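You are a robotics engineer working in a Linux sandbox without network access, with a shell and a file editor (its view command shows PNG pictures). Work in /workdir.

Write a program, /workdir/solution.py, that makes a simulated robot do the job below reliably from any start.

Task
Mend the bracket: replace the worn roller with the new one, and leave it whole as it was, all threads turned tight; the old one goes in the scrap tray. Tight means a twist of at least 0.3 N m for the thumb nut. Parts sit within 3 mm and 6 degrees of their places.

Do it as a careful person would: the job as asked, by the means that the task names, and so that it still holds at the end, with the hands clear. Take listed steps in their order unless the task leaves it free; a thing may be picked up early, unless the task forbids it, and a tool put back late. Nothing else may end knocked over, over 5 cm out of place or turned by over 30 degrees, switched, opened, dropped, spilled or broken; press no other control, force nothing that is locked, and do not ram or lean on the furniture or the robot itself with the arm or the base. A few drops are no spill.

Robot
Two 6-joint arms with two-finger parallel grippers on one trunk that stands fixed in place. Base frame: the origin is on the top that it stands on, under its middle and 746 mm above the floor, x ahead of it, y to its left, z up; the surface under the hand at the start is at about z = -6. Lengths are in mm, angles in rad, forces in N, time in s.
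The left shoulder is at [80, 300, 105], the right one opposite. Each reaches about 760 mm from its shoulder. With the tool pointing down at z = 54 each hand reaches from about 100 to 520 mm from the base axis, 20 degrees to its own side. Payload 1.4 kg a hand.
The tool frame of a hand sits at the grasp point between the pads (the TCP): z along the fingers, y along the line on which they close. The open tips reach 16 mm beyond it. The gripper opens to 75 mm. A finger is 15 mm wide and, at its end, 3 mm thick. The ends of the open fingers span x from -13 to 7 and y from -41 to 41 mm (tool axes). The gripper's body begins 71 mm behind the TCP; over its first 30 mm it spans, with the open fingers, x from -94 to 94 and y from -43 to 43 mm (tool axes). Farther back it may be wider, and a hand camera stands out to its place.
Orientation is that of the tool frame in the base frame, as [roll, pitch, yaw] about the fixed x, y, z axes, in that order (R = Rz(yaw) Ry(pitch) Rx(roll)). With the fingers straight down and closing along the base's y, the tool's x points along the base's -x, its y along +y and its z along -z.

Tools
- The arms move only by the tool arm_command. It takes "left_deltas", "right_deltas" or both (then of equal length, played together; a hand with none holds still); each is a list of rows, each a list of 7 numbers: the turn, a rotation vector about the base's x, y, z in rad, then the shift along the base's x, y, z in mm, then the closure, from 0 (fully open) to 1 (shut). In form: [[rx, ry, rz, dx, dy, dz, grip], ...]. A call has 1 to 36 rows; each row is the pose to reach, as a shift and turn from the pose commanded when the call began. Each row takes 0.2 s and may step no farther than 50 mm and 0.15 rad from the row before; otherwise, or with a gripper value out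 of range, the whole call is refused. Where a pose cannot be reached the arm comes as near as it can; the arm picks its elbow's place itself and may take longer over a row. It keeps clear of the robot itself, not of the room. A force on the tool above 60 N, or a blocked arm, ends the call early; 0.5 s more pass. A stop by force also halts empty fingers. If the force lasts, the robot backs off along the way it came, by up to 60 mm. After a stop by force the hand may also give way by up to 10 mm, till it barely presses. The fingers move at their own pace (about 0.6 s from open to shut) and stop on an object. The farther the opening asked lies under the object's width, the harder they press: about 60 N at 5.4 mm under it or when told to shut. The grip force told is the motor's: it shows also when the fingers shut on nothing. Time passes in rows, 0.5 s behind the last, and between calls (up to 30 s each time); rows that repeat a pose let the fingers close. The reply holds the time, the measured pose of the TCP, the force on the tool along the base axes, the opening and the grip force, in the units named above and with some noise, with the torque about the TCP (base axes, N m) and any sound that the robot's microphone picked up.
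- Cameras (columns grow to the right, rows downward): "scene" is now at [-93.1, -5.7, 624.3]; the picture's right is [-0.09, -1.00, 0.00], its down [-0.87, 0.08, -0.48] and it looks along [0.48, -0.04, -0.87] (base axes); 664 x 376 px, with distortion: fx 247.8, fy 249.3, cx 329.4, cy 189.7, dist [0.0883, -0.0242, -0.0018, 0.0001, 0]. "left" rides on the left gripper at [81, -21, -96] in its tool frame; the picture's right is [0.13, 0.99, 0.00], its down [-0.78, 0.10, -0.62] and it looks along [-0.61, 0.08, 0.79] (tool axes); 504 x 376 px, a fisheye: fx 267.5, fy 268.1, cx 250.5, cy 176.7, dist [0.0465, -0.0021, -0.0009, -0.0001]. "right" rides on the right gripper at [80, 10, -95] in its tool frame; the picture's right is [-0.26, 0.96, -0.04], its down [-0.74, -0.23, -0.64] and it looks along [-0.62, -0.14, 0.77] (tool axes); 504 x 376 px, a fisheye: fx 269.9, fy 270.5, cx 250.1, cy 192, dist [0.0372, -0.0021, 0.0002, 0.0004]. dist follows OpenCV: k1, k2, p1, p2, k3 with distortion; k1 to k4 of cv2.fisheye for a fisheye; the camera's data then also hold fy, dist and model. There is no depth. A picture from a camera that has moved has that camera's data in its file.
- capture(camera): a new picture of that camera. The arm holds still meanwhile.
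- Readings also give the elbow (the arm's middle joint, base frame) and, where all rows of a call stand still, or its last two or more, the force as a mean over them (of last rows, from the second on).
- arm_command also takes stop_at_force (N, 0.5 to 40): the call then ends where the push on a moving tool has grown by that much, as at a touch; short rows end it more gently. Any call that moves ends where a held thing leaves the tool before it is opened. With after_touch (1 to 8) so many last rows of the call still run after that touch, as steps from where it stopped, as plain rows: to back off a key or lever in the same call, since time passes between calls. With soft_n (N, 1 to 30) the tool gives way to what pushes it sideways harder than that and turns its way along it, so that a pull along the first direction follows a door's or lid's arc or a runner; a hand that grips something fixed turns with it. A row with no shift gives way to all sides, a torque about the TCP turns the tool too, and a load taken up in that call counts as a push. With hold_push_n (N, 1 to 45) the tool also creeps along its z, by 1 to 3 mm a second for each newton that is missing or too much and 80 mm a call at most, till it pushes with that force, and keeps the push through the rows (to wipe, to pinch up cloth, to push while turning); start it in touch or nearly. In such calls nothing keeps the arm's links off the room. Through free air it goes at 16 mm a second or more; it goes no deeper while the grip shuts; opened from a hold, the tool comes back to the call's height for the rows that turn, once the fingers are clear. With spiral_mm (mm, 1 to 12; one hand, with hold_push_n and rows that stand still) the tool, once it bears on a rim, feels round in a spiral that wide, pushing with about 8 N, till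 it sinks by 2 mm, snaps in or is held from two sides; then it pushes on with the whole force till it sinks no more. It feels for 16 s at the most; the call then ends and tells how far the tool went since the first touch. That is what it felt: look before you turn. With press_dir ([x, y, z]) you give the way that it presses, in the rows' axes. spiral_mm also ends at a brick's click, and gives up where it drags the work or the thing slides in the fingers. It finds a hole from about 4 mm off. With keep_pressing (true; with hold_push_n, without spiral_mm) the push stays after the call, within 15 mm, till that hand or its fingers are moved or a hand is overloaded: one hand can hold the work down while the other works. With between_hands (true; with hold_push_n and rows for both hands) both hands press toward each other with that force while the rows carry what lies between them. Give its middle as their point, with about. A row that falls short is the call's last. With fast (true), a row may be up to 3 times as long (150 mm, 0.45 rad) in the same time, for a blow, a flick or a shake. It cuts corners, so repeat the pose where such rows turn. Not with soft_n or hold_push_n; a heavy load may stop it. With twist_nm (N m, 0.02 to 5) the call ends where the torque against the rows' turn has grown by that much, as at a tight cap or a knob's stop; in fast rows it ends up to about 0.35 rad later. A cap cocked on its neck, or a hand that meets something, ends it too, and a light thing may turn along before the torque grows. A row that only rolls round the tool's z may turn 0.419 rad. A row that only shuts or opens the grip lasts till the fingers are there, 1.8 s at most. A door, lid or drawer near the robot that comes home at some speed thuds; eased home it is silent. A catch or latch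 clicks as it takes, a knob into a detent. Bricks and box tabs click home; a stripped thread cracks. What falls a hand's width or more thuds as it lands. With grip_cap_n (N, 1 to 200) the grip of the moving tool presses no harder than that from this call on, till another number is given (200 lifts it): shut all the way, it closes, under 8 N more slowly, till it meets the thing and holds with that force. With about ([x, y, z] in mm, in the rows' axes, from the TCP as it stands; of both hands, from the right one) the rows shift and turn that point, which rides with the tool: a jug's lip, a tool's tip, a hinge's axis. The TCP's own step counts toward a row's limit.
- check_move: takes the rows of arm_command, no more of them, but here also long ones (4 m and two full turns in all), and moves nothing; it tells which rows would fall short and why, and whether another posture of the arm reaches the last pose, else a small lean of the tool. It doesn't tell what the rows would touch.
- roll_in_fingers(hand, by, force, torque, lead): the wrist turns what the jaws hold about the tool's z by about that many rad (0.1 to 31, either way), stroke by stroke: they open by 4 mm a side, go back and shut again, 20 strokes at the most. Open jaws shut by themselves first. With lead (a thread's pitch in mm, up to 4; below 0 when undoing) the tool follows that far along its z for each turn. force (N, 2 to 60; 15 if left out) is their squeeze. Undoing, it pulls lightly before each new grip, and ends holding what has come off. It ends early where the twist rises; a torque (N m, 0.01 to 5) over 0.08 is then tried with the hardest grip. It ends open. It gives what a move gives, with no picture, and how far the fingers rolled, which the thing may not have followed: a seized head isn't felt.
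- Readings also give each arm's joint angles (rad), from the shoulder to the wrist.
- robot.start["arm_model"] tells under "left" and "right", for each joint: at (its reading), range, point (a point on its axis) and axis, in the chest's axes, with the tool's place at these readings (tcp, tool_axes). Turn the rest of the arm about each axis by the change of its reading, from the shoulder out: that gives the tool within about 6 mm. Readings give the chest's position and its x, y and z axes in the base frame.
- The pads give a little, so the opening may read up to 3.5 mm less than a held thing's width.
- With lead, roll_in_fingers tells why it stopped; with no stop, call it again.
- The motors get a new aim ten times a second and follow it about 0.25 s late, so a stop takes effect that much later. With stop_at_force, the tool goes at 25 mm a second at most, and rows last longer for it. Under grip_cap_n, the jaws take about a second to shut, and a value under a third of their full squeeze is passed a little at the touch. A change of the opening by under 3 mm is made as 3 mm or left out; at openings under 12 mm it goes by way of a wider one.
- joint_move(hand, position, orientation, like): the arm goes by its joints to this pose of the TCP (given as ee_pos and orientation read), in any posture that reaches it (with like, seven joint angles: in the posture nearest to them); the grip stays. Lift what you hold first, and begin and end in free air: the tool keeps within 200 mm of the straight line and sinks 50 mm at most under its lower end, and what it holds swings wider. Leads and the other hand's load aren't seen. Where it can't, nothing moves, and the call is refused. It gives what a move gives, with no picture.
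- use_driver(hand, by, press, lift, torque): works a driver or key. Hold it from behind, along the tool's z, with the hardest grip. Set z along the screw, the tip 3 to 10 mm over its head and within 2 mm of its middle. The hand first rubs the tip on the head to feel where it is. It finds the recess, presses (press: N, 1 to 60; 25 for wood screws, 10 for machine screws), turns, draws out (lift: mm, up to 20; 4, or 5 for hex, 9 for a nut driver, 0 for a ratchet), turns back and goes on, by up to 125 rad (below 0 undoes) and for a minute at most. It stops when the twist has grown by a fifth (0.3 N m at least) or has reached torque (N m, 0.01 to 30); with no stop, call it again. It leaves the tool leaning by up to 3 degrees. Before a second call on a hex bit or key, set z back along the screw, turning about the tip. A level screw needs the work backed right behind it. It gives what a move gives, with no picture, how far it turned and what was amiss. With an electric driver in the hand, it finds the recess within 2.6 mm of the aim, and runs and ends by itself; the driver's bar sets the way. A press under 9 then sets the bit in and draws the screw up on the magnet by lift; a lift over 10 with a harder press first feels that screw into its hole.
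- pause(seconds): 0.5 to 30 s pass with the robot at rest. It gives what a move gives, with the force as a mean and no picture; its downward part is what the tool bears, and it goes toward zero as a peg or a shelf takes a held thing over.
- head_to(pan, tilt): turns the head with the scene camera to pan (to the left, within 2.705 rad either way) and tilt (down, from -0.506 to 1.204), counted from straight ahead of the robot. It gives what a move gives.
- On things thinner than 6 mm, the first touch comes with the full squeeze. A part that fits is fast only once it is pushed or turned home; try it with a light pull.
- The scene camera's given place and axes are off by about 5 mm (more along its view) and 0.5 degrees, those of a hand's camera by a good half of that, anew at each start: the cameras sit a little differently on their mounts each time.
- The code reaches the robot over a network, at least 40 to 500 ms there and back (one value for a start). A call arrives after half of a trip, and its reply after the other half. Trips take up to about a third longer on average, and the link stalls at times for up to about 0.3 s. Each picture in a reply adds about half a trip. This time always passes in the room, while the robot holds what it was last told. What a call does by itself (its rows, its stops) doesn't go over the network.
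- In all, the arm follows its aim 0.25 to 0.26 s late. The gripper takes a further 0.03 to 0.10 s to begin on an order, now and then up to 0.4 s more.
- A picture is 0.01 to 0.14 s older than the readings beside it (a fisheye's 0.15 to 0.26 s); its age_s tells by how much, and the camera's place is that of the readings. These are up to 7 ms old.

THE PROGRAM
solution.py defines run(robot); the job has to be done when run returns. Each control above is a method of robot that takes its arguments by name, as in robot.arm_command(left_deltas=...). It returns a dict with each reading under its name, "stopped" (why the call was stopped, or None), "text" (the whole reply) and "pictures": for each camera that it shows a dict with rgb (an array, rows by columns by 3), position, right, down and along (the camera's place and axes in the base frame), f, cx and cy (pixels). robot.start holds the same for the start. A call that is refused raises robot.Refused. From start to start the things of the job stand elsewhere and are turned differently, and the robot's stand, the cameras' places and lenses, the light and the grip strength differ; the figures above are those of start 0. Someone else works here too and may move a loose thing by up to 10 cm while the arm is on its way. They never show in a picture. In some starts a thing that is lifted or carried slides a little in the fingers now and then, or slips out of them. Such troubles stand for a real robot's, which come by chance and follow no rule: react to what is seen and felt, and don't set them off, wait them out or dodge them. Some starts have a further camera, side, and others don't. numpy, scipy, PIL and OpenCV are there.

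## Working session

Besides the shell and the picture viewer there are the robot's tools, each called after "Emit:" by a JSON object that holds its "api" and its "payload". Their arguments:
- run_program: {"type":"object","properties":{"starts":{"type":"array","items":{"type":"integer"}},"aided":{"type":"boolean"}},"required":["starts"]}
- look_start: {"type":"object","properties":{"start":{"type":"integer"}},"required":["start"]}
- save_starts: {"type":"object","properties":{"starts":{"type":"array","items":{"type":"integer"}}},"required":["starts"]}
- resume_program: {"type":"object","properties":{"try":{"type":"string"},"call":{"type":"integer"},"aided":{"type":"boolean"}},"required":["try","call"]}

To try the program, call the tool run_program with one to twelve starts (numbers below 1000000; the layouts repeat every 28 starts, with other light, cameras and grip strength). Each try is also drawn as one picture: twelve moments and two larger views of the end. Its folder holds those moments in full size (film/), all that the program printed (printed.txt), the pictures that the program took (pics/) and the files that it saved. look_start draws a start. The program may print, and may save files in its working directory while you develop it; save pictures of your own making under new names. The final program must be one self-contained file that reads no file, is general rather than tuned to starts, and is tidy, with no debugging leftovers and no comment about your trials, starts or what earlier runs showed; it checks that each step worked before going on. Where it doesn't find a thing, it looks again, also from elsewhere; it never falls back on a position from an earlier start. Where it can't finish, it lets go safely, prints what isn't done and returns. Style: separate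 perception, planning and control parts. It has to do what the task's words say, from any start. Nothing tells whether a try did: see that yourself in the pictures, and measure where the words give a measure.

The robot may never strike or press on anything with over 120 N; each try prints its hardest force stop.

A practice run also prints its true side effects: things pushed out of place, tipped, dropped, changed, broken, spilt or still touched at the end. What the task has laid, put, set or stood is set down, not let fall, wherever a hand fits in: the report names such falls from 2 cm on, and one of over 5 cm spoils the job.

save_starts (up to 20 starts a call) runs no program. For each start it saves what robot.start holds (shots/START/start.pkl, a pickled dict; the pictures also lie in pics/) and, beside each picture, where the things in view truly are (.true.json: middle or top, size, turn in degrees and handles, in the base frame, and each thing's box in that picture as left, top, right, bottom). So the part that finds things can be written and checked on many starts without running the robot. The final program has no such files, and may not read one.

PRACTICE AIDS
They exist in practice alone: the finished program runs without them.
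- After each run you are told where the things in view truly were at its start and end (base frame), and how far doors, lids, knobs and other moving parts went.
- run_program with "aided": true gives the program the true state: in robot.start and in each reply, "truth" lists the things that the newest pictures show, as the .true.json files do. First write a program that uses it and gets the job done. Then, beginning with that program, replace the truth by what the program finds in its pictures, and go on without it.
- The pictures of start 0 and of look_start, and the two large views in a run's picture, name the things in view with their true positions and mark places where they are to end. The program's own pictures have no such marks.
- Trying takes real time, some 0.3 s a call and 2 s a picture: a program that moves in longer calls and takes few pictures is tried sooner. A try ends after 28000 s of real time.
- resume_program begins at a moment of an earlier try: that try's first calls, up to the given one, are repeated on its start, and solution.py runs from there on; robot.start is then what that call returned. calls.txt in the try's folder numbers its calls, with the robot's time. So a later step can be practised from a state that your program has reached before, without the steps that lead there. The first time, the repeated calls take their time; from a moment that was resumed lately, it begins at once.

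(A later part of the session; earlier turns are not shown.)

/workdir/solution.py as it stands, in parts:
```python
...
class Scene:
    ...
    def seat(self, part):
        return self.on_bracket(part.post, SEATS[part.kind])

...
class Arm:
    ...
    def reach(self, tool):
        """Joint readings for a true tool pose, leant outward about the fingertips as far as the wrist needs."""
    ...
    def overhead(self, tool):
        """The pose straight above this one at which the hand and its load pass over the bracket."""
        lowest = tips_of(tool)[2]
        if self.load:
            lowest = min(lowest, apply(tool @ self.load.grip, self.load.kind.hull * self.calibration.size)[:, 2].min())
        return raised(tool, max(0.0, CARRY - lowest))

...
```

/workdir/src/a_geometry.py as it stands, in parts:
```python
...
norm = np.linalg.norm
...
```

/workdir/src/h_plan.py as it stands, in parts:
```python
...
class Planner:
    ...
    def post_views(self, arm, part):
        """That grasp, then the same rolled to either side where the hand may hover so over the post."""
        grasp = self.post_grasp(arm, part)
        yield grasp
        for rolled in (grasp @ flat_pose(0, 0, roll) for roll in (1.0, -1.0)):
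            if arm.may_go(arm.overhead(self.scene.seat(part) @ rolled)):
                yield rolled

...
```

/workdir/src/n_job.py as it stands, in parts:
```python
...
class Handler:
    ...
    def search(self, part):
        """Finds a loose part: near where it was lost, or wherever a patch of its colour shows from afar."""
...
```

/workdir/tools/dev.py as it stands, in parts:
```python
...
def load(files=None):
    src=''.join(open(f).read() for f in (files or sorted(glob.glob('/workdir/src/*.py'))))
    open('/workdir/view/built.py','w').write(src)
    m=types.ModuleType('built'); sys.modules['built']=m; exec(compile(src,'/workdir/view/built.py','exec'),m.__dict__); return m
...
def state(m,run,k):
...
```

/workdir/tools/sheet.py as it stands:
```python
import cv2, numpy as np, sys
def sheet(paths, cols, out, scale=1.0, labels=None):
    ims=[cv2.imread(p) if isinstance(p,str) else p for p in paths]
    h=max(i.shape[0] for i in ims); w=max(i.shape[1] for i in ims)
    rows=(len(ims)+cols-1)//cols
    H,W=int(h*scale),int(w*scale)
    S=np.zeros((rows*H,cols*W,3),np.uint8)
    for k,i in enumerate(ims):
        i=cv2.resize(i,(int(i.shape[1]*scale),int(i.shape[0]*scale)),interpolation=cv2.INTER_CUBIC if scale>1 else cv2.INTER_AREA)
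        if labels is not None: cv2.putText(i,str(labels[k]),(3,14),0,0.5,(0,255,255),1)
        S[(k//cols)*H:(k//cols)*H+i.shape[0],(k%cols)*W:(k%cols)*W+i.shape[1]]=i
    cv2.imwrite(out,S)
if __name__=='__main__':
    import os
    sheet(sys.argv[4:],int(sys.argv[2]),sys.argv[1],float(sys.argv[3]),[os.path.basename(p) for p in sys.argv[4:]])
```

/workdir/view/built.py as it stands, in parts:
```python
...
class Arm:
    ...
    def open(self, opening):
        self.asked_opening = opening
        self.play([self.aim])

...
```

```bash
cd /workdir && python - <<'E'
import sys; sys.path.insert(0,'tools')
from dev import *
m=load()
j=state(m,'049_start271',15)
for p in j.scene.parts.values():
    if p.name in('bush','axle brace','idler arm','thumb nut'):
        a=j.worker
        print(p.name,p.post,[(a.reach(a.overhead(j.scene.seat(p)@g))[3:].round(2).tolist()) for g in j.planner.post_views(a,p)])
print(a.chain.limits)
E
rm -rf /tmp/src_050; cp -r src /tmp/src_050; cat src/*.py > solution.py && python -m py_compile solution.py && grep -c "" solution.py && grep -n "open(\|pickle\|RESUME\|_dropping" solution.py | grep -v "arm.open\|self.open\|def open"
```

```text
bush -95.0 [[1.51, 1.61, -0.83], [1.51, 1.6, 0.07], [1.48, 1.61, -1.8]]
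thumb nut -95.0 [[1.47, 1.61, -0.02], [1.43, 1.6, 0.88], [1.43, 1.61, -0.92]]
bush 95.0 [[1.46, 1.61, -0.01], [1.44, 1.61, 0.88], [1.44, 1.61, -0.89]]
thumb nut 95.0 [[1.46, 1.61, -0.01], [1.44, 1.61, 0.88], [1.44, 1.61, -0.89]]
axle brace 0.0 [[1.46, 1.61, -1.05], [1.49, 1.61, -0.15], [1.43, 1.61, -2.05]]
idler arm 0.0 [[1.51, 1.61, -0.9], [1.51, 1.61, -0.0], [1.46, 1.61, -1.88]]
[[-2.58  3.02]
 [-1.54  2.06]
 [ 0.03  3.05]
 [-1.54  1.54]
 [ 0.03  3.11]
 [-2.06  2.06]]
2484
```

Emit:
{"api": "run_program", "payload": {"starts": [282,283,284,285,286,287,288,289,290,291,292,293]}}

```text
start 282: the program ran to its end; ended at 1654 s after 1001 calls; force stops 0; side effects: none; picture: runs/050_start282/film.png
truly, at the start (base frame, mm): bracket plate middle [199.0, -149.0, 48.0], turned -71.0 degrees; new roller middle [486.0, -287.0, 8.0], turned -112.0 degrees; roller middle [228.0, -232.0, 31.0], turned -71.0 degrees; axle brace middle [199.0, -149.0, 70.0], turned -71.0 degrees; idler arm middle [183.0, -103.0, 86.0], turned -71.0 degrees; retaining ring middle [170.0, -66.0, 46.0], turned -71.0 degrees; thumb nut middle [170.0, -66.0, 95.0], turned -71.0 degrees; thumb nut middle [228.0, -232.0, 96.0], turned -172.0 degrees; worn roller middle [170.0, -66.0, 31.0], turned -71.0 degrees; scrap top [384.0, 288.0, 1.0], turned -82.0 degrees; scrap tray middle [384.0, 288.0, 11.0], turned -82.0 degrees; leaflet middle [572.0, -8.0, 129.0], turned -81.0 degrees
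truly, at the end (base frame, mm): bracket plate middle [199.0, -151.0, 48.0], turned -71.0 degrees; new roller middle [170.0, -68.0, 31.0], turned -48.0 degrees; roller middle [228.0, -234.0, 31.0], turned -71.0 degrees; nylon spacer middle [170.0, -67.0, 55.0], turned -25.0 degrees; axle brace middle [199.0, -150.0, 70.0], turned -71.0 degrees; idler arm middle [183.0, -106.0, 86.0], turned -71.0 degrees; damping bush middle [170.0, -68.0, 82.0], turned -71.0 degrees; damping bush middle [227.0, -233.0, 82.0], turned -74.0 degrees; retaining ring middle [170.0, -68.0, 46.0], turned -3.0 degrees; retaining ring middle [228.0, -234.0, 46.0], turned -71.0 degrees; thumb nut middle [170.0, -68.0, 95.0], turned -105.0 degrees; thumb nut middle [228.0, -234.0, 96.0], turned -36.0 degrees; worn roller middle [391.0, 289.0, 12.0], turned 18.0 degrees; scrap top [384.0, 288.0, 1.0], turned -82.0 degrees; scrap tray middle [384.0, 288.0, 11.0], turned -82.0 degrees; leaflet middle [572.0, -8.0, 129.0], turned -81.0 degrees
The roller is replaced and both thumb nuts are tight.

start 283: the program ran to its end; ended at 1754 s after 942 calls; force stops 0; side effects: none; picture: runs/050_start283/film.png
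truly, at the start (base frame, mm): bracket plate middle [349.0, -181.0, 47.0], turned -37.0 degrees; new roller middle [448.0, -408.0, 6.0], turned 22.0 degrees; roller middle [421.0, -236.0, 29.0], turned -37.0 degrees; nylon spacer middle [276.0, -126.0, 54.0], turned -37.0 degrees; axle brace middle [349.0, -181.0, 69.0], turned -37.0 degrees; idler arm middle [309.0, -151.0, 87.0], turned -37.0 degrees; damping bush middle [276.0, -126.0, 82.0], turned -37.0 degrees; damping bush middle [421.0, -236.0, 82.0], turned -37.0 degrees; retaining ring middle [276.0, -126.0, 45.0], turned -37.0 degrees; retaining ring middle [421.0, -236.0, 45.0], turned -37.0 degrees; thumb nut middle [276.0, -126.0, 96.0], turned -37.0 degrees; thumb nut middle [421.0, -236.0, 98.0], turned 107.0 degrees; worn roller middle [276.0, -126.0, 29.0], turned -37.0 degrees; scrap top [454.0, 196.0, -1.0], turned -77.0 degrees; scrap tray middle [454.0, 196.0, 9.0], turned -77.0 degrees; leaflet middle [663.0, -222.0, 121.0], turned -75.0 degrees
truly, at the end (base frame, mm): bracket plate middle [348.0, -181.0, 47.0], turned -37.0 degrees; new roller middle [276.0, -126.0, 29.0], turned 76.0 degrees; roller middle [421.0, -236.0, 29.0], turned -37.0 degrees; nylon spacer middle [276.0, -126.0, 54.0], turned -37.0 degrees; axle brace middle [349.0, -181.0, 69.0], turned -37.0 degrees; idler arm middle [309.0, -150.0, 87.0], turned -37.0 degrees; damping bush middle [276.0, -126.0, 82.0], turned -9.0 degrees; damping bush middle [421.0, -236.0, 82.0], turned -65.0 degrees; retaining ring middle [276.0, -126.0, 45.0], turned 49.0 degrees; retaining ring middle [421.0, -236.0, 45.0], turned -37.0 degrees; thumb nut middle [276.0, -126.0, 96.0], turned -143.0 degrees; thumb nut middle [421.0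, -236.0, 96.0], turned 5.0 degrees; worn roller middle [462.0, 198.0, 10.0], turned 68.0 degrees; scrap top [454.0, 196.0, -1.0], turned -77.0 degrees; scrap tray middle [454.0, 196.0, 9.0], turned -77.0 degrees; leaflet middle [663.0, -222.0, 121.0], turned -75.0 degrees
The roller is replaced and both thumb nuts are tight.

start 284: the program ran to its end; ended at 1599 s after 928 calls; force stops 0; side effects: none; picture: runs/050_start284/film.png
truly, at the start (base frame, mm): bracket plate middle [274.0, -145.0, 51.0], turned -50.0 degrees; new roller middle [273.0, -332.0, 10.0], turned 176.0 degrees; roller middle [332.0, -214.0, 33.0], turned -50.0 degrees; nylon spacer middle [216.0, -75.0, 58.0], turned -50.0 degrees; axle brace middle [274.0, -145.0, 73.0], turned -50.0 degrees; idler arm middle [242.0, -107.0, 90.0], turned -50.0 degrees; damping bush middle [216.0, -75.0, 86.0], turned -50.0 degrees; damping bush middle [332.0, -214.0, 86.0], turned -50.0 degrees; retaining ring middle [216.0, -75.0, 49.0], turned -50.0 degrees; retaining ring middle [332.0, -214.0, 49.0], turned -50.0 degrees; thumb nut middle [216.0, -75.0, 99.0], turned -50.0 degrees; thumb nut middle [332.0, -214.0, 100.0], turned -50.0 degrees; worn roller middle [216.0, -75.0, 33.0], turned -50.0 degrees; scrap top [452.0, 222.0, 3.0], turned -96.0 degrees; scrap tray middle [452.0, 222.0, 13.0], turned -96.0 degrees; leaflet middle [634.0, -85.0, 128.0], turned -90.0 degrees
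truly, at the end (base frame, mm): bracket plate middle [274.0, -145.0, 51.0], turned -50.0 degrees; new roller middle [217.0, -75.0, 33.0], turned -122.0 degrees; roller middle [332.0, -214.0, 33.0], turned -50.0 degrees; nylon spacer middle [217.0, -75.0, 58.0], turned -52.0 degrees; axle brace middle [274.0, -144.0, 73.0], turned -50.0 degrees; idler arm middle [243.0, -107.0, 90.0], turned -50.0 degrees; damping bush middle [217.0, -75.0, 86.0], turned -53.0 degrees; damping bush middle [332.0, -214.0, 86.0], turned -61.0 degrees; retaining ring middle [216.0, -76.0, 49.0], turned 52.0 degrees; retaining ring middle [332.0, -215.0, 49.0], turned -50.0 degrees; thumb nut middle [216.0, -76.0, 99.0], turned -20.0 degrees; thumb nut middle [332.0, -215.0, 100.0], turned -22.0 degrees; worn roller middle [460.0, 225.0, 14.0], turned 43.0 degrees; scrap top [452.0, 222.0, 3.0], turned -96.0 degrees; scrap tray middle [452.0, 222.0, 13.0], turned -96.0 degrees; leaflet middle [634.0, -85.0, 128.0], turned -90.0 degrees
The roller is replaced and both thumb nuts are tight.

start 285: the program ran to its end; ended at 1769 s after 1094 calls; force stops 0; side effects: none; picture: runs/050_start285/film.png
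truly, at the start (base frame, mm): bracket plate middle [421.0, -146.0, 48.0], turned -46.0 degrees; new roller middle [481.0, -370.0, 7.0], turned -109.0 degrees; roller middle [485.0, -213.0, 30.0], turned -46.0 degrees; nylon spacer middle [357.0, -79.0, 56.0], turned -46.0 degrees; axle brace middle [421.0, -146.0, 71.0], turned -46.0 degrees; idler arm middle [386.0, -110.0, 89.0], turned -46.0 degrees; damping bush middle [357.0, -79.0, 84.0], turned -46.0 degrees; damping bush middle [485.0, -213.0, 84.0], turned -46.0 degrees; retaining ring middle [357.0, -79.0, 46.0], turned -46.0 degrees; retaining ring middle [485.0, -213.0, 46.0], turned -46.0 degrees; thumb nut middle [357.0, -79.0, 98.0], turned -46.0 degrees; thumb nut middle [485.0, -213.0, 98.0], turned -46.0 degrees; worn roller middle [357.0, -79.0, 30.0], turned -46.0 degrees; scrap top [448.0, 337.0, -1.0], turned -78.0 degrees; scrap tray middle [448.0, 337.0, 9.0], turned -78.0 degrees; leaflet middle [718.0, -99.0, 131.0], turned -76.0 degrees
truly, at the end (base frame, mm): bracket plate middle [421.0, -145.0, 48.0], turned -47.0 degrees; new roller middle [358.0, -79.0, 30.0], turned -63.0 degrees; roller middle [485.0, -212.0, 30.0], turned -46.0 degrees; nylon spacer middle [358.0, -79.0, 56.0], turned -46.0 degrees; axle brace middle [421.0, -146.0, 71.0], turned -46.0 degrees; idler arm middle [387.0, -110.0, 89.0], turned -46.0 degrees; damping bush middle [358.0, -79.0, 84.0], turned -31.0 degrees; damping bush middle [485.0, -213.0, 84.0], turned -58.0 degrees; retaining ring middle [358.0, -78.0, 46.0], turned 27.0 degrees; retaining ring middle [485.0, -212.0, 46.0], turned -47.0 degrees; thumb nut middle [358.0, -78.0, 98.0], turned -12.0 degrees; thumb nut middle [485.0, -212.0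, 98.0], turned -101.0 degrees; worn roller middle [460.0, 341.0, 11.0], turned 75.0 degrees; scrap top [448.0, 337.0, -1.0], turned -78.0 degrees; scrap tray middle [448.0, 337.0, 9.0], turned -78.0 degrees
While trying to fit the bush: the bush caught on its post
The roller is replaced and both thumb nuts are tight.

start 286: the program ran to its end; ended at 1722 s after 966 calls; force stops 0; side effects: none; picture: runs/050_start286/film.png
truly, at the start (base frame, mm): bracket plate middle [249.0, -76.0, 49.0], turned -46.0 degrees; new roller middle [287.0, -438.0, 8.0], turned 76.0 degrees; roller middle [312.0, -142.0, 31.0], turned -46.0 degrees; nylon spacer middle [312.0, -142.0, 57.0], turned -46.0 degrees; axle brace middle [249.0, -76.0, 72.0], turned -46.0 degrees; idler arm middle [215.0, -40.0, 89.0], turned -46.0 degrees; damping bush middle [312.0, -142.0, 85.0], turned -46.0 degrees; retaining ring middle [186.0, -10.0, 47.0], turned -46.0 degrees; retaining ring middle [312.0, -142.0, 47.0], turned -46.0 degrees; thumb nut middle [186.0, -10.0, 100.0], turned -48.0 degrees; thumb nut middle [312.0, -142.0, 100.0], turned 49.0 degrees; worn roller middle [186.0, -10.0, 31.0], turned -46.0 degrees; scrap top [392.0, 272.0, 0.0], turned -82.0 degrees; scrap tray middle [392.0, 272.0, 10.0], turned -82.0 degrees; leaflet middle [649.0, -234.0, 132.0], turned -81.0 degrees; drum belt box middle [715.0, -553.0, 29.0], turned -128.0 degrees
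truly, at the end (base frame, mm): bracket plate middle [249.0, -77.0, 49.0], turned -47.0 degrees; new roller middle [187.0, -11.0, 31.0], turned 175.0 degrees; roller middle [312.0, -144.0, 31.0], turned -47.0 degrees; nylon spacer middle [187.0, -11.0, 57.0], turned -58.0 degrees; nylon spacer middle [312.0, -143.0, 57.0], turned -47.0 degrees; axle brace middle [249.0, -77.0, 72.0], turned -47.0 degrees; idler arm middle [216.0, -41.0, 89.0], turned -47.0 degrees; damping bush middle [187.0, -11.0, 85.0], turned -46.0 degrees; damping bush middle [311.0, -143.0, 85.0], turned -56.0 degrees; retaining ring middle [187.0, -11.0, 47.0], turned 55.0 degrees; retaining ring middle [312.0, -143.0, 47.0], turned -47.0 degrees; thumb nut middle [187.0, -11.0, 99.0], turned -103.0 degrees; thumb nut middle [312.0, -143.0, 99.0], turned 12.0 degrees; worn roller middle [395.0, 271.0, 12.0], turned 59.0 degrees; scrap top [392.0, 272.0, 0.0], turned -82.0 degrees; scrap tray middle [392.0, 272.0, 10.0], turned -82.0 degrees
The roller is replaced and both thumb nuts are tight.

start 287: the program ran to its end; ended at 1831 s after 1041 calls; force stops 0; side effects: none; picture: runs/050_start287/film.png
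truly, at the start (base frame, mm): bracket plate middle [361.0, -207.0, 49.0], turned -103.0 degrees; new roller middle [277.0, -486.0, 8.0], turned 16.0 degrees; roller middle [340.0, -296.0, 31.0], turned -103.0 degrees; axle brace middle [361.0, -207.0, 71.0], turned -103.0 degrees; idler arm middle [372.0, -159.0, 89.0], turned -103.0 degrees; damping bush middle [381.0, -119.0, 84.0], turned -103.0 degrees; damping bush middle [340.0, -296.0, 84.0], turned -103.0 degrees; retaining ring middle [381.0, -118.0, 47.0], turned -103.0 degrees; retaining ring middle [340.0, -296.0, 47.0], turned -103.0 degrees; thumb nut middle [381.0, -118.0, 99.0], turned 122.0 degrees; thumb nut middle [340.0, -296.0, 98.0], turned -103.0 degrees; worn roller middle [381.0, -118.0, 31.0], turned -103.0 degrees; scrap top [493.0, 143.0, 0.0], turned -102.0 degrees; scrap tray middle [493.0, 143.0, 11.0], turned -102.0 degrees; leaflet middle [642.0, -199.0, 122.0], turned -93.0 degrees
truly, at the end (base frame, mm): bracket plate middle [367.0, -209.0, 49.0], turned -100.0 degrees; new roller middle [384.0, -120.0, 31.0], turned 85.0 degrees; roller middle [351.0, -299.0, 31.0], turned -100.0 degrees; nylon spacer middle [384.0, -119.0, 56.0], turned -157.0 degrees; nylon spacer middle [351.0, -299.0, 56.0], turned -101.0 degrees; axle brace middle [368.0, -209.0, 71.0], turned -101.0 degrees; idler arm middle [377.0, -161.0, 89.0], turned -100.0 degrees; damping bush middle [384.0, -120.0, 84.0], turned -158.0 degrees; damping bush middle [352.0, -299.0, 84.0], turned -129.0 degrees; retaining ring middle [384.0, -120.0, 47.0], turned -54.0 degrees; retaining ring middle [351.0, -299.0, 47.0], turned -100.0 degrees; thumb nut middle [384.0, -120.0, 98.0], turned -66.0 degrees;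 thumb nut middle [351.0, -299.0, 98.0], turned -106.0 degrees; worn roller middle [500.0, 145.0, 12.0], turned 50.0 degrees; scrap top [493.0, 143.0, 0.0], turned -102.0 degrees; scrap tray middle [493.0, 143.0, 11.0], turned -102.0 degrees
While trying to fit the axle brace: the axle brace slipped out of the fingers
The roller is replaced and both thumb nuts are tight.

start 288: the program ran to its end; ended at 1580 s after 923 calls; force stops 0; side effects: none; picture: runs/050_start288/film.png
truly, at the start (base frame, mm): bracket plate middle [389.0, -139.0, 45.0], turned -93.0 degrees; new roller middle [463.0, -453.0, 5.0], turned 162.0 degrees; roller middle [384.0, -227.0, 27.0], turned -93.0 degrees; axle brace middle [389.0, -139.0, 67.0], turned -93.0 degrees; idler arm middle [391.0, -90.0, 83.0], turned -93.0 degrees; damping bush middle [393.0, -50.0, 79.0], turned -93.0 degrees; damping bush middle [384.0, -227.0, 79.0], turned -93.0 degrees; retaining ring middle [393.0, -50.0, 43.0], turned -93.0 degrees; retaining ring middle [384.0, -227.0, 43.0], turned -93.0 degrees; thumb nut middle [393.0, -50.0, 94.0], turned 0.0 degrees; thumb nut middle [384.0, -227.0, 94.0], turned -146.0 degrees; worn roller middle [393.0, -50.0, 27.0], turned -93.0 degrees; scrap top [502.0, 270.0, -2.0], turned -79.0 degrees; scrap tray middle [502.0, 270.0, 9.0], turned -79.0 degrees; leaflet middle [642.0, -49.0, 127.0], turned -99.0 degrees; drum belt box middle [677.0, -576.0, 24.0], turned -122.0 degrees
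truly, at the end (base frame, mm): bracket plate middle [389.0, -139.0, 45.0], turned -93.0 degrees; new roller middle [393.0, -50.0, 27.0], turned -140.0 degrees; roller middle [385.0, -227.0, 27.0], turned -93.0 degrees; nylon spacer middle [393.0, -51.0, 52.0], turned -92.0 degrees; axle brace middle [390.0, -139.0, 67.0], turned -93.0 degrees; idler arm middle [392.0, -91.0, 83.0], turned -93.0 degrees; damping bush middle [394.0, -51.0, 79.0], turned -76.0 degrees; retaining ring middle [393.0, -50.0, 43.0], turned 45.0 degrees; retaining ring middle [385.0, -227.0, 43.0], turned -93.0 degrees; thumb nut middle [393.0, -50.0, 93.0], turned -75.0 degrees; thumb nut middle [385.0, -227.0, 93.0], turned -79.0 degrees; worn roller middle [508.0, 271.0, 9.0], turned 23.0 degrees; scrap top [502.0, 270.0, -2.0], turned -79.0 degrees; scrap tray middle [502.0, 270.0, 9.0], turned -79.0 degrees
The roller is replaced and both thumb nuts are tight.

start 289: the program ran to its end; ended at 1805 s after 1135 calls; force stops 0; side effects: none; picture: runs/050_start289/film.png
truly, at the start (base frame, mm): bracket plate middle [383.0, -80.0, 54.0], turned -80.0 degrees; new roller middle [352.0, -424.0, 12.0], turned -140.0 degrees; roller middle [399.0, -174.0, 36.0], turned -80.0 degrees; nylon spacer middle [368.0, 13.0, 62.0], turned -80.0 degrees; nylon spacer middle [399.0, -174.0, 62.0], turned -80.0 degrees; axle brace middle [383.0, -80.0, 78.0], turned -80.0 degrees; idler arm middle [375.0, -29.0, 96.0], turned -80.0 degrees; damping bush middle [368.0, 13.0, 91.0], turned -80.0 degrees; damping bush middle [399.0, -174.0, 91.0], turned -80.0 degrees; retaining ring middle [368.0, 13.0, 52.0], turned -80.0 degrees; retaining ring middle [399.0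, -174.0, 52.0], turned -80.0 degrees; thumb nut middle [368.0, 13.0, 106.0], turned -80.0 degrees; thumb nut middle [399.0, -174.0, 106.0], turned -80.0 degrees; worn roller middle [368.0, 13.0, 36.0], turned -80.0 degrees; scrap top [494.0, 228.0, 4.0], turned -70.0 degrees; scrap tray middle [494.0, 228.0, 14.0], turned -70.0 degrees
truly, at the end (base frame, mm): bracket plate middle [385.0, -80.0, 54.0], turned -80.0 degrees; new roller middle [368.0, 13.0, 36.0], turned -70.0 degrees; roller middle [402.0, -173.0, 36.0], turned -80.0 degrees; nylon spacer middle [367.0, 13.0, 62.0], turned -108.0 degrees; nylon spacer middle [402.0, -173.0, 62.0], turned -80.0 degrees; axle brace middle [385.0, -80.0, 78.0], turned -80.0 degrees; idler arm middle [376.0, -29.0, 96.0], turned -80.0 degrees; damping bush middle [368.0, 14.0, 91.0], turned -108.0 degrees; damping bush middle [402.0, -173.0, 91.0], turned -103.0 degrees; retaining ring middle [368.0, 13.0, 52.0], turned -151.0 degrees; retaining ring middle [402.0, -173.0, 52.0], turned -80.0 degrees; thumb nut middle [368.0, 13.0, 106.0], turned -140.0 degrees; thumb nut middle [402.0, -173.0, 106.0], turned -86.0 degrees; worn roller middle [505.0, 232.0, 16.0], turned -22.0 degrees; scrap top [494.0, 228.0, 4.0], turned -70.0 degrees; scrap tray middle [494.0, 228.0, 14.0], turned -70.0 degrees
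The roller is replaced and both thumb nuts are tight.

start 290: the program ran to its end; ended at 3137 s after 4715 calls; force stops 0; side effects: none; picture: runs/050_start290/film.png
truly, at the start (base frame, mm): bracket plate middle [427.0, -210.0, 50.0], turned -76.0 degrees; new roller middle [251.0, -198.0, 10.0], turned 155.0 degrees; roller middle [447.0, -296.0, 33.0], turned -76.0 degrees; nylon spacer middle [406.0, -125.0, 57.0], turned -76.0 degrees; nylon spacer middle [447.0, -296.0, 57.0], turned -76.0 degrees; axle brace middle [427.0, -210.0, 72.0], turned -76.0 degrees; idler arm middle [416.0, -164.0, 88.0], turned -76.0 degrees; damping bush middle [406.0, -125.0, 84.0], turned -76.0 degrees; damping bush middle [447.0, -296.0, 84.0], turned -76.0 degrees; retaining ring middle [406.0, -125.0, 48.0], turned -76.0 degrees; retaining ring middle [447.0, -296.0, 48.0], turned -76.0 degrees; thumb nut middle [406.0, -125.0, 99.0], turned 20.0 degrees; thumb nut middle [447.0, -296.0, 98.0], turned -76.0 degrees; worn roller middle [406.0, -125.0, 33.0], turned -76.0 degrees; scrap top [459.0, 283.0, 3.0], turned -108.0 degrees; scrap tray middle [459.0, 283.0, 13.0], turned -108.0 degrees
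truly, at the end (base frame, mm): bracket plate middle [351.0, -226.0, 50.0], turned -116.0 degrees; new roller middle [390.0, -147.0, 33.0], turned 109.0 degrees; roller middle [312.0, -304.0, 33.0], turned -116.0 degrees; nylon spacer middle [390.0, -147.0, 57.0], turned 158.0 degrees; axle brace middle [352.0, -226.0, 72.0], turned -116.0 degrees; idler arm middle [373.0, -183.0, 88.0], turned -116.0 degrees; damping bush middle [391.0, -146.0, 84.0], turned 161.0 degrees; damping bush middle [313.0, -305.0, 84.0], turned -144.0 degrees; retaining ring middle [390.0, -147.0, 48.0], turned -91.0 degrees; retaining ring middle [312.0, -305.0, 48.0], turned -116.0 degrees; thumb nut middle [390.0, -147.0, 97.0], turned -66.0 degrees; thumb nut middle [312.0, -305.0, 98.0], turned -164.0 degrees; worn roller middle [466.0, 285.0, 14.0], turned 56.0 degrees; scrap top [459.0, 283.0, 3.0], turned -108.0 degrees; scrap tray middle [459.0, 283.0, 13.0], turned -108.0 degrees
While trying to take off the thumb nut: the hands would be in each other's way
While trying to fit the thumb nut: something is in the right hand's way
While trying to fit the thumb nut: the hands would be in each other's way
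While trying to fit the thumb nut: the plate can't be held down
While trying to fit the thumb nut: the plate can't be held down
While trying to fit the thumb nut: the plate can't be held down
While trying to fit the thumb nut: the plate can't be held down
While trying to fit the thumb nut: the plate can't be held down
While trying to fit the thumb nut: the plate can't be held down
Not done: fit the thumb nut; take the hands clear

start 291: the program ran to its end; ended at 2086 s after 1165 calls; force stops 0; side effects: none; picture: runs/050_start291/film.png
truly, at the start (base frame, mm): bracket plate middle [381.0, -95.0, 50.0], turned -69.0 degrees; new roller middle [253.0, -230.0, 9.0], turned -78.0 degrees; roller middle [414.0, -181.0, 32.0], turned -69.0 degrees; nylon spacer middle [414.0, -181.0, 58.0], turned -69.0 degrees; axle brace middle [381.0, -95.0, 73.0], turned -69.0 degrees; idler arm middle [362.0, -48.0, 90.0], turned -69.0 degrees; damping bush middle [347.0, -9.0, 86.0], turned -69.0 degrees; damping bush middle [414.0, -181.0, 86.0], turned -69.0 degrees; retaining ring middle [347.0, -9.0, 48.0], turned -69.0 degrees; retaining ring middle [414.0, -181.0, 48.0], turned -69.0 degrees; thumb nut middle [347.0, -9.0, 100.0], turned 91.0 degrees; thumb nut middle [414.0, -181.0, 100.0], turned -69.0 degrees; worn roller middle [347.0, -9.0, 32.0], turned -69.0 degrees; scrap top [413.0, 247.0, 1.0], turned -89.0 degrees; scrap tray middle [413.0, 247.0, 11.0], turned -89.0 degrees; leaflet middle [688.0, -18.0, 128.0], turned -79.0 degrees
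truly, at the end (base frame, mm): bracket plate middle [381.0, -95.0, 50.0], turned -69.0 degrees; new roller middle [347.0, -9.0, 32.0], turned -61.0 degrees; roller middle [415.0, -181.0, 32.0], turned -69.0 degrees; nylon spacer middle [347.0, -10.0, 58.0], turned -54.0 degrees; nylon spacer middle [415.0, -181.0, 58.0], turned -69.0 degrees; axle brace middle [382.0, -96.0, 73.0], turned -69.0 degrees; idler arm middle [364.0, -49.0, 90.0], turned -69.0 degrees; damping bush middle [348.0, -10.0, 86.0], turned -58.0 degrees; damping bush middle [414.0, -181.0, 86.0], turned -81.0 degrees; retaining ring middle [348.0, -9.0, 48.0], turned 21.0 degrees; retaining ring middle [415.0, -181.0, 48.0], turned -69.0 degrees; thumb nut middle [348.0, -9.0, 100.0], turned -50.0 degrees; thumb nut middle [415.0, -181.0, 100.0], turned -112.0 degrees; worn roller middle [419.0, 248.0, 13.0], turned 37.0 degrees; scrap top [413.0, 247.0, 1.0], turned -89.0 degrees; scrap tray middle [413.0, 247.0, 11.0], turned -89.0 degrees
While trying to take off the thumb nut: the hands would be in each other's way
While trying to fit the new roller: the new roller slipped out of the fingers
While trying to fit the bush: the bush caught on its post
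The roller is replaced and both thumb nuts are tight.

start 292: the program ran to its end; ended at 1614 s after 984 calls; force stops 0; side effects: none; picture: runs/050_start292/film.png
truly, at the start (base frame, mm): bracket plate middle [330.0, -195.0, 47.0], turned -71.0 degrees; new roller middle [348.0, -445.0, 6.0], turned -167.0 degrees; roller middle [359.0, -281.0, 29.0], turned -71.0 degrees; axle brace middle [330.0, -195.0, 70.0], turned -71.0 degrees; idler arm middle [314.0, -147.0, 87.0], turned -71.0 degrees; damping bush middle [300.0, -108.0, 83.0], turned -71.0 degrees; retaining ring middle [300.0, -108.0, 45.0], turned -71.0 degrees; retaining ring middle [359.0, -281.0, 45.0], turned -71.0 degrees; thumb nut middle [300.0, -108.0, 98.0], turned 15.0 degrees; thumb nut middle [359.0, -281.0, 98.0], turned 167.0 degrees; worn roller middle [300.0, -108.0, 29.0], turned -71.0 degrees; scrap top [476.0, 155.0, -1.0], turned -111.0 degrees; scrap tray middle [476.0, 155.0, 9.0], turned -111.0 degrees; leaflet middle [635.0, -314.0, 127.0], turned -104.0 degrees
truly, at the end (base frame, mm): bracket plate middle [330.0, -195.0, 47.0], turned -71.0 degrees; new roller middle [300.0, -109.0, 29.0], turned -101.0 degrees; roller middle [359.0, -281.0, 29.0], turned -71.0 degrees; nylon spacer middle [300.0, -109.0, 55.0], turned -74.0 degrees; nylon spacer middle [359.0, -281.0, 55.0], turned -71.0 degrees; axle brace middle [330.0, -196.0, 70.0], turned -71.0 degrees; idler arm middle [313.0, -148.0, 87.0], turned -71.0 degrees; damping bush middle [300.0, -109.0, 83.0], turned -83.0 degrees; damping bush middle [358.0, -281.0, 83.0], turned -67.0 degrees; retaining ring middle [300.0, -108.0, 45.0], turned -68.0 degrees; retaining ring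 middle [359.0, -281.0, 45.0], turned -71.0 degrees; thumb nut middle [300.0, -108.0, 97.0], turned -168.0 degrees; thumb nut middle [359.0, -281.0, 97.0], turned -164.0 degrees; worn roller middle [484.0, 155.0, 10.0], turned 28.0 degrees; scrap top [476.0, 155.0, -1.0], turned -111.0 degrees; scrap tray middle [476.0, 155.0, 9.0], turned -111.0 degrees
While trying to fit the bush: the bush slipped out of the fingers
The roller is replaced and both thumb nuts are tight.

start 293: the program ran to its end; ended at 1773 s after 1029 calls; force stops 0; side effects: none; picture: runs/050_start293/film.png
truly, at the start (base frame, mm): bracket plate middle [365.0, -240.0, 44.0], turned -142.0 degrees; new roller middle [220.0, -209.0, 3.0], turned -16.0 degrees; roller middle [292.0, -297.0, 26.0], turned -142.0 degrees; axle brace middle [365.0, -240.0, 67.0], turned -142.0 degrees; idler arm middle [406.0, -208.0, 85.0], turned -142.0 degrees; damping bush middle [439.0, -183.0, 81.0], turned -142.0 degrees; damping bush middle [292.0, -297.0, 81.0], turned -142.0 degrees; retaining ring middle [439.0, -183.0, 42.0], turned -142.0 degrees; retaining ring middle [292.0, -297.0, 42.0], turned -142.0 degrees; thumb nut middle [439.0, -183.0, 97.0], turned -32.0 degrees; thumb nut middle [292.0, -297.0, 96.0], turned 175.0 degrees; worn roller middle [439.0, -183.0, 26.0], turned -142.0 degrees; scrap top [542.0, 174.0, -5.0], turned -120.0 degrees; scrap tray middle [542.0, 174.0, 4.0], turned -120.0 degrees; leaflet middle [642.0, -228.0, 134.0], turned -105.0 degrees; drum belt box middle [569.0, -694.0, 31.0], turned -75.0 degrees
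truly, at the end (base frame, mm): bracket plate middle [365.0, -238.0, 44.0], turned -142.0 degrees; new roller middle [438.0, -181.0, 26.0], turned -29.0 degrees; roller middle [292.0, -296.0, 26.0], turned -142.0 degrees; nylon spacer middle [437.0, -181.0, 52.0], turned -141.0 degrees; nylon spacer middle [292.0, -296.0, 52.0], turned -142.0 degrees; axle brace middle [365.0, -238.0, 67.0], turned -142.0 degrees; idler arm middle [405.0, -206.0, 85.0], turned -142.0 degrees; damping bush middle [438.0, -181.0, 80.0], turned -156.0 degrees; damping bush middle [292.0, -295.0, 81.0], turned -142.0 degrees; retaining ring middle [438.0, -181.0, 42.0], turned -37.0 degrees; retaining ring middle [292.0, -296.0, 42.0], turned -142.0 degrees; thumb nut middle [438.0, -181.0, 95.0], turned 153.0 degrees; thumb nut middle [292.0, -296.0, 95.0], turned -173.0 degrees; worn roller middle [549.0, 177.0, 6.0], turned 20.0 degrees; scrap top [542.0, 174.0, -5.0], turned -120.0 degrees; scrap tray middle [542.0, 174.0, 4.0], turned -120.0 degrees
The roller is replaced and both thumb nuts are tight.
```

View /workdir/runs/050_start290/film.png

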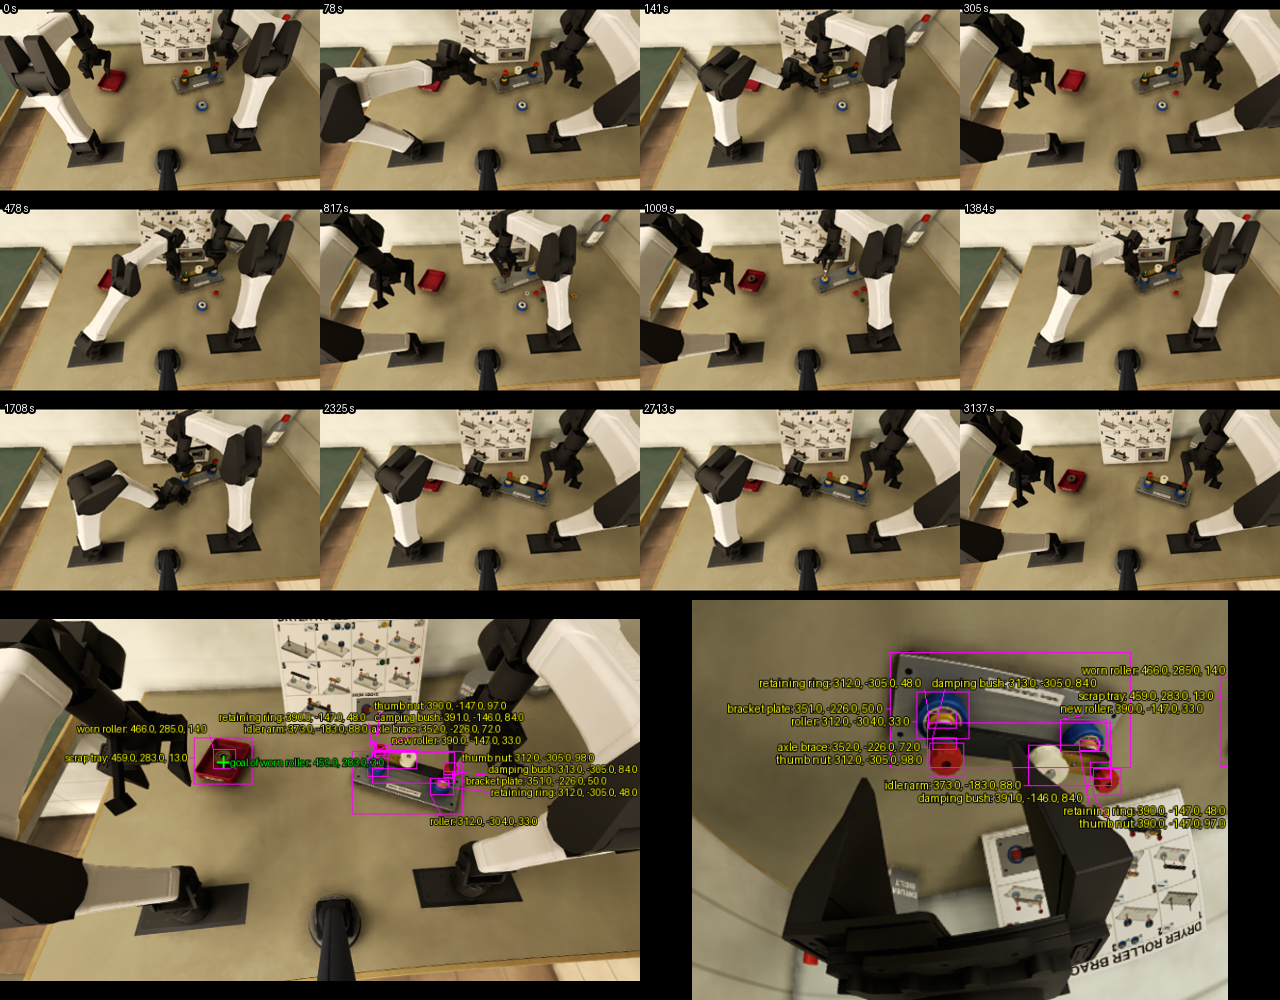

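```bash
cd /workdir; cp solution.py /tmp/solution_050.py; ls runs/050_start290 runs/050_start290/film; ls runs/050_start290/pics | grep png | tail -45 | tr '\n' ' '; echo; grep -v check_move runs/050_start290/calls.txt | tail -110 | cut -c1-170
```

```text
runs/050_start290:
calls.txt
film
film.png
pics
printed.txt
solution.py

runs/050_start290/film:
00_0s.png
01_78s.png
02_141s.png
03_305s.png
04_478s.png
05_817s.png
06_1009s.png
07_1384s.png
08_1708s.png
09_2325s.png
10_2713s.png
11_3137s.png
699_right.png 702_right.png 709_right.png 711_right.png 726_right.png 729_right.png 733_right.png 739_right.png 741_right.png 754_right.png 757_right.png 759_right.png 766_right.png 768_right.png 780_right.png 783_right.png 785_right.png 793_left.png 796_left.png 803_right.png 805_right.png 817_right.png 824_right.png 831_right.png 837_right.png 844_right.png 850_right.png 857_right.png 863_right.png 870_right.png 877_right.png 885_right.png 892_right.png 900_right.png 907_right.png 915_right.png 945_right.png 948_right.png 951_right.png 966_left.png 969_left.png 976_right.png 978_right.png 989_right.png 996_right.png 
985 1686.4 s arm_command
986 1689.7 s arm_command
987 1689.9 s capture
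988 1690.9 s arm_command
989 1692.8 s arm_command
990 1700.7 s arm_command
991 1703.5 s arm_command
992 1704.6 s arm_command
993 1707.9 s arm_command
994 1708.0 s capture
995 1709.1 s arm_command
996 1710.2 s arm_command
997 1718.1 s arm_command
998 1721.0 s arm_command
999 1722.0 s arm_command
1000 1725.3 s arm_command
1001 1725.5 s capture
1002 1726.5 s arm_command
1003 1727.4 s arm_command
1004 1728.3 s arm_command
1005 1729.1 s arm_command
1006 1730.2 s arm_command
1007 1738.1 s arm_command
1008 1741.0 s arm_command
1009 1742.1 s arm_command
1010 1745.4 s arm_command
1011 1745.5 s capture
1012 1746.6 s arm_command
1013 1747.6 s arm_command
1014 1755.5 s arm_command
1015 1758.4 s arm_command
1016 1759.5 s arm_command
1017 1762.8 s arm_command
1018 1762.9 s capture
1019 1763.9 s arm_command
1020 1765.0 s arm_command
1021 1768.6 s arm_command
1022 1771.2 s arm_command
1023 1772.3 s arm_command
1024 1773.5 s arm_command
1025 1773.7 s capture
1026 1774.7 s arm_command
1027 1775.8 s arm_command
1028 1776.9 s arm_command
1029 1777.9 s arm_command
1030 1779.0 s arm_command
1031 1780.1 s arm_command
1032 1781.2 s arm_command
1033 1782.2 s arm_command
1034 1783.3 s arm_command
1035 1784.3 s arm_command
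1036 1785.4 s arm_command
1037 1786.5 s arm_command
1038 1787.6 s arm_command
1039 1788.6 s arm_command
1040 1789.7 s arm_command
1041 1790.8 s arm_command
1042 1791.8 s arm_command
1043 1792.9 s arm_command
1044 1794.1 s arm_command
1045 1795.1 s arm_command
1046 1796.2 s arm_command
1047 1797.2 s arm_command
1048 1798.3 s arm_command
1049 1799.4 s arm_command
1050 1800.5 s arm_command
1051 1801.5 s arm_command
1052 1802.6 s arm_command
1053 1803.7 s arm_command
1054 1804.7 s arm_command
1055 1805.8 s arm_command
1056 1806.9 s arm_command
1057 1808.0 s arm_command
1058 1809.0 s arm_command
1059 1810.1 s arm_command
1060 1811.2 s arm_command
1061 1812.2 s arm_command
1062 1813.3 s arm_command
1063 1814.3 s arm_command
1064 1815.4 s arm_command
1065 1816.5 s arm_command
1066 1817.6 s arm_command
1067 1818.7 s arm_command
1068 1819.7 s arm_command
1069 1822.2 s arm_command
1070 1822.4 s capture
1071 1824.5 s arm_command
1072 1825.4 s arm_command
1073 1826.3 s arm_command
1074 1827.1 s arm_command
1079 1830.1 s arm_command
1080 1835.6 s arm_command
1081 1837.5 s arm_command
1082 1839.6 s arm_command
1083 1846.6 s arm_command
1088 1858.5 s arm_command
1089 1858.6 s capture
1090 1863.4 s arm_command
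1091 1864.3 s arm_command
1092 1864.5 s capture
1093 1867.1 s arm_command
1094 1869.4 s arm_command
1095 1869.6 s capture
1096 1871.0 s arm_command
1097 1871.9 s arm_command
1098 1872.8 s arm_command
1099 1873.6 s arm_command
4713 3127.6 s arm_command
4714 3135.6 s arm_command
4715 3136.5 s arm_command
```

```bash
cd /workdir && ls runs/050_start290/pics | grep "^1[0-9][0-9][0-9].*png" | tr '\n' ' '; python - <<'E'
import cv2,glob,numpy as np,re
fs=sorted(glob.glob('runs/050_start290/pics/*.png'),key=lambda f:int(re.search(r'(\d+)_\w+\.png',f)[1]))
fs=[f for f in fs if int(re.search(r'(\d+)_\w+\.png',f)[1])>=966]
print(fs)
pick=[f for f in fs if re.search(r'/(969|1020|1027|1072)_',f)]
ims=[cv2.resize(cv2.rotate(cv2.imread(f),cv2.ROTATE_180),(640,477)) for f in pick]
f=cv2.imread('runs/050_start290/film/08_1708s.png'); print(f.shape)
h,w=f.shape[:2]
ims.append(cv2.resize(f[int(h*.1):int(h*.7),int(w*.35):int(w*.8)],(640,477)))
f=cv2.imread('runs/050_start290/film/02_141s.png')
ims.append(cv2.resize(f[int(h*.1):int(h*.7),int(w*.35):int(w*.8)],(640,477)))
while len(ims)<6: ims.append(ims[0]*0)
cv2.imwrite('view/s290.png',np.vstack([np.hstack(ims[i:i+2]) for i in (0,2,4)]))
E
python - <<'E'
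import re,glob,numpy as np
out=[]
for f in sorted(glob.glob('/workdir/runs/0[234][0-9]_*/trace.txt')):
    cur=[];bd=None
    for l in open(f):
        if 'bear_down<' in l: bd=l
        if 'play [turn_nut<tighten' in l: cur.append(l)
        elif cur and 'play' in l:
          try:
            T=[float(re.search(r'Tz (\S+)',x)[1]) for x in cur]
            p=np.array(re.search(r'tips \[(.*?)\]',cur[0])[1].split(),float); h=np.array(re.search(r'tips \[(.*?)\]',bd)[1].split(),float)
            out.append((round(np.linalg.norm((p-h)[:2])),len(cur),h[:2].round().tolist(),re.search(r'F (\[.*?\])',bd)[1],f.split('/')[-2],T))
          except Exception as e: pass
          cur=[]
out.sort()
print(len(out))
print([(o[0],o[1]) for o in out])
for o in sorted(out,key=lambda o:-o[1])[:8]: print(o)
for o in out[:6]: print(o)
E
```

```text
1003_right.png 1009_right.png 1015_right.png 1022_right.png 1028_right.png 1034_right.png 1041_right.png 1048_right.png 1056_right.png 1063_right.png 1073_right.png 1080_right.png 1087_right.png 1133_right.png 1152_left.png 1155_left.png 1158_left.png ['runs/050_start290/pics/966_left.png', 'runs/050_start290/pics/969_left.png', 'runs/050_start290/pics/976_right.png', 'runs/050_start290/pics/978_right.png', 'runs/050_start290/pics/989_right.png', 'runs/050_start290/pics/996_right.png', 'runs/050_start290/pics/1003_right.png', 'runs/050_start290/pics/1009_right.png', 'runs/050_start290/pics/1015_right.png', 'runs/050_start290/pics/1022_right.png', 'runs/050_start290/pics/1028_right.png', 'runs/050_start290/pics/1034_right.png', 'runs/050_start290/pics/1041_right.png', 'runs/050_start290/pics/1048_right.png', 'runs/050_start290/pics/1056_right.png', 'runs/050_start290/pics/1063_right.png', 'runs/050_start290/pics/1073_right.png', 'runs/050_start290/pics/1080_right.png',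 'runs/050_start290/pics/1087_right.png', 'runs/050_start290/pics/1133_right.png', 'runs/050_start290/pics/1152_left.png', 'runs/050_start290/pics/1155_left.png', 'runs/050_start290/pics/1158_left.png']
(400, 640, 3)
118
[(49, 8), (49, 16), (49, 22), (50, 21), (50, 23), (51, 15), (51, 19), (52, 17), (53, 16), (54, 17), (55, 18), (55, 35), (56, 15), (56, 16), (56, 17), (56, 18), (56, 19), (56, 24), (57, 16), (57, 21), (58, 17), (58, 17), (59, 19), (62, 21), (62, 22), (63, 16), (63, 19), (65, 17), (67, 16), (67, 17), (69, 14), (69, 14), (70, 17), (71, 10), (71, 16), (71, 29), (72, 14), (72, 16), (73, 10), (74, 16), (74, 17), (74, 18), (74, 23), (75, 17), (76, 17), (76, 25), (79, 18), (147, 17), (148, 18), (157, 16), (220, 21), (221, 13), (226, 12), (226, 15), (227, 12), (227, 13), (227, 20), (227, 34), (228, 13), (228, 14), (228, 15), (228, 15), (228, 15), (228, 16), (228, 16), (228, 16), (228, 17), (228, 28), (229, 14), (229, 15), (229, 15), (229, 15), (229, 16), (229, 17), (230, 13), (230, 15), (230, 15), (230, 16), (230, 18), (230, 19), (231, 15), (231, 21), (233, 11), (233, 14), (233, 24), (233, 31), (234, 15), (234, 17), (235, 5), (235, 15), (235, 17), (236, 5), (236, 16), (236, 17), (236, 18), (237, 15), (237, 16), (237, 16), (237, 21), (238, 15), (238, 16), (238, 19), (238, 25), (238, 26), (239, 15), (239, 16), (239, 20), (240, 16), (240, 18), (240, 30), (241, 15), (241, 16), (241, 18), (241, 18), (241, 29), (242, 15), (242, 18), (243, 17)]
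(55, 35, [-132.0, -41.0], '[-5.0, 5.7, 23.8]', '022_start113', [0.13, 0.15, 0.21, 0.25, 0.26, 0.26, 0.29, 0.36, 0.42, 0.38, 0.38, 0.4, 0.43, 0.45, 0.45, 0.49, 0.49, 0.5, 0.48, 0.43, 0.36, 0.28, 0.26, 0.19, 0.16, 0.1, -0.06, 0.09, 0.16, 0.28, 0.26, 0.4, 0.47, 0.58, 0.61])
(227, 34, [-127.0, 44.0], '[-0.2, 0.2, 15.6]', '043_start249', [0.11, 0.17, 0.19, 0.2, 0.23, 0.21, 0.27, 0.27, 0.28, 0.35, 0.35, 0.4, 0.46, 0.43, 0.45, 0.46, 0.43, 0.41, 0.37, 0.3, 0.25, 0.23, 0.14, 0.07, 0.09, -0.08, -0.02, 0.09, 0.24, 0.3, 0.45, 0.52, 0.55, 0.57])
(233, 31, [-133.0, 41.0], '[1.1, 0.4, 17.4]', '022_start113', [0.08, 0.22, 0.21, 0.25, 0.27, 0.24, 0.28, 0.41, 0.34, 0.4, 0.45, 0.4, 0.43, 0.51, 0.47, 0.44, 0.39, 0.38, 0.33, 0.31, 0.23, 0.14, 0.16, 0.09, 0.02, 0.09, 0.21, 0.3, 0.48, 0.53, 0.55])
(240, 30, [-139.0, -52.0], '[-0.9, -0.6, 16.1]', '022_start45', [0.13, 0.23, 0.21, 0.23, 0.33, 0.29, 0.44, 0.35, 0.39, 0.4, 0.43, 0.39, 0.35, 0.32, 0.27, 0.25, 0.22, 0.13, 0.09, 0.06, 0.14, 0.25, 0.25, 0.4, 0.44, 0.48, 0.46, 0.49, 0.52, 0.58])
(71, 29, [-40.0, 44.0], '[-0.6, 2.9, 18.9]', '043_start256', [0.07, 0.16, 0.19, 0.22, 0.22, 0.2, 0.32, 0.33, 0.33, 0.35, 0.42, 0.41, 0.49, 0.48, 0.41, 0.4, 0.32, 0.28, 0.18, 0.11, -0.07, 0.01, 0.17, 0.24, 0.28, 0.44, 0.5, 0.5, 0.59])
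(241, 29, [144.0, -26.0], '[0.5, -0.5, 14.8]', '041_start239', [0.08, 0.18, 0.17, 0.19, 0.24, 0.26, 0.31, 0.27, 0.37, 0.32, 0.25, 0.19, 0.18, -0.18, 0.01, 0.16, 0.23, 0.28, 0.33, 0.38, 0.39, 0.44, 0.43, 0.48, 0.49, 0.52, 0.52, 0.54, 0.59])
(228, 28, [-128.0, -43.0], '[0.9, -1.4, 16.8]', '022_start130', [0.16, 0.13, 0.25, 0.26, 0.23, 0.32, 0.32, 0.33, 0.46, 0.41, 0.43, 0.49, 0.49, 0.45, 0.39, 0.32, 0.31, 0.17, 0.14, 0.14, 0.14, 0.2, 0.11, 0.31, 0.48, 0.52, 0.55, 0.55])
(238, 26, [-137.0, -52.0], '[-0.1, -1.4, 15.4]', '043_start256', [0.05, 0.11, 0.2, 0.2, 0.24, 0.24, 0.31, 0.25, 0.3, 0.29, 0.2, 0.16, 0.07, -0.04, 0.08, 0.19, 0.28, 0.34, 0.36, 0.4, 0.4, 0.48, 0.46, 0.53, 0.54, 0.53])
(49, 8, [-129.0, 37.0], '[-2.9  6.7 22.4]', '020_start32', [0.3, 0.22, 0.24, 0.25, 0.26, 0.45, 0.63, 0.82])
(49, 16, [-136.0, -26.0], '[-6.3, 5.0, 22.2]', '027_start207', [0.11, 0.22, 0.23, 0.24, 0.27, 0.45, 0.3, 0.45, 0.38, 0.39, 0.46, 0.42, 0.47, 0.52, 0.52, 0.55])
(49, 22, [-136.0, -29.0], '[-4.6, 5.8, 21.2]', '021_start36', [-0.01, -0.03, -0.05, 0.1, 0.15, 0.21, 0.2, 0.21, 0.27, 0.26, 0.28, 0.37, 0.42, 0.39, 0.37, 0.41, 0.42, 0.42, 0.49, 0.48, 0.55, 0.54])
(50, 21, [-134.0, -32.0], '[-2.9, 4.9, 20.4]', '027_start206', [0.1, 0.12, 0.18, 0.2, 0.26, 0.12, 0.18, 0.27, 0.22, 0.28, 0.27, 0.34, 0.31, 0.34, 0.38, 0.4, 0.42, 0.46, 0.49, 0.52, 0.54])
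(50, 23, [-133.0, 34.0], '[-2.6, 1.4, 19.7]', '027_start201', [0.07, 0.16, 0.16, 0.03, 0.07, 0.17, 0.02, 0.15, 0.23, 0.2, 0.27, 0.3, 0.3, 0.36, 0.35, 0.39, 0.39, 0.43, 0.45, 0.49, 0.52, 0.51, 0.6])
(51, 15, [133.0, 33.0], '[-0.9, -1.9, 18.6]', '022_start163', [0.13, 0.15, 0.22, 0.26, 0.27, 0.45, 0.32, 0.31, 0.37, 0.42, 0.34, 0.47, 0.49, 0.49, 0.56])
```

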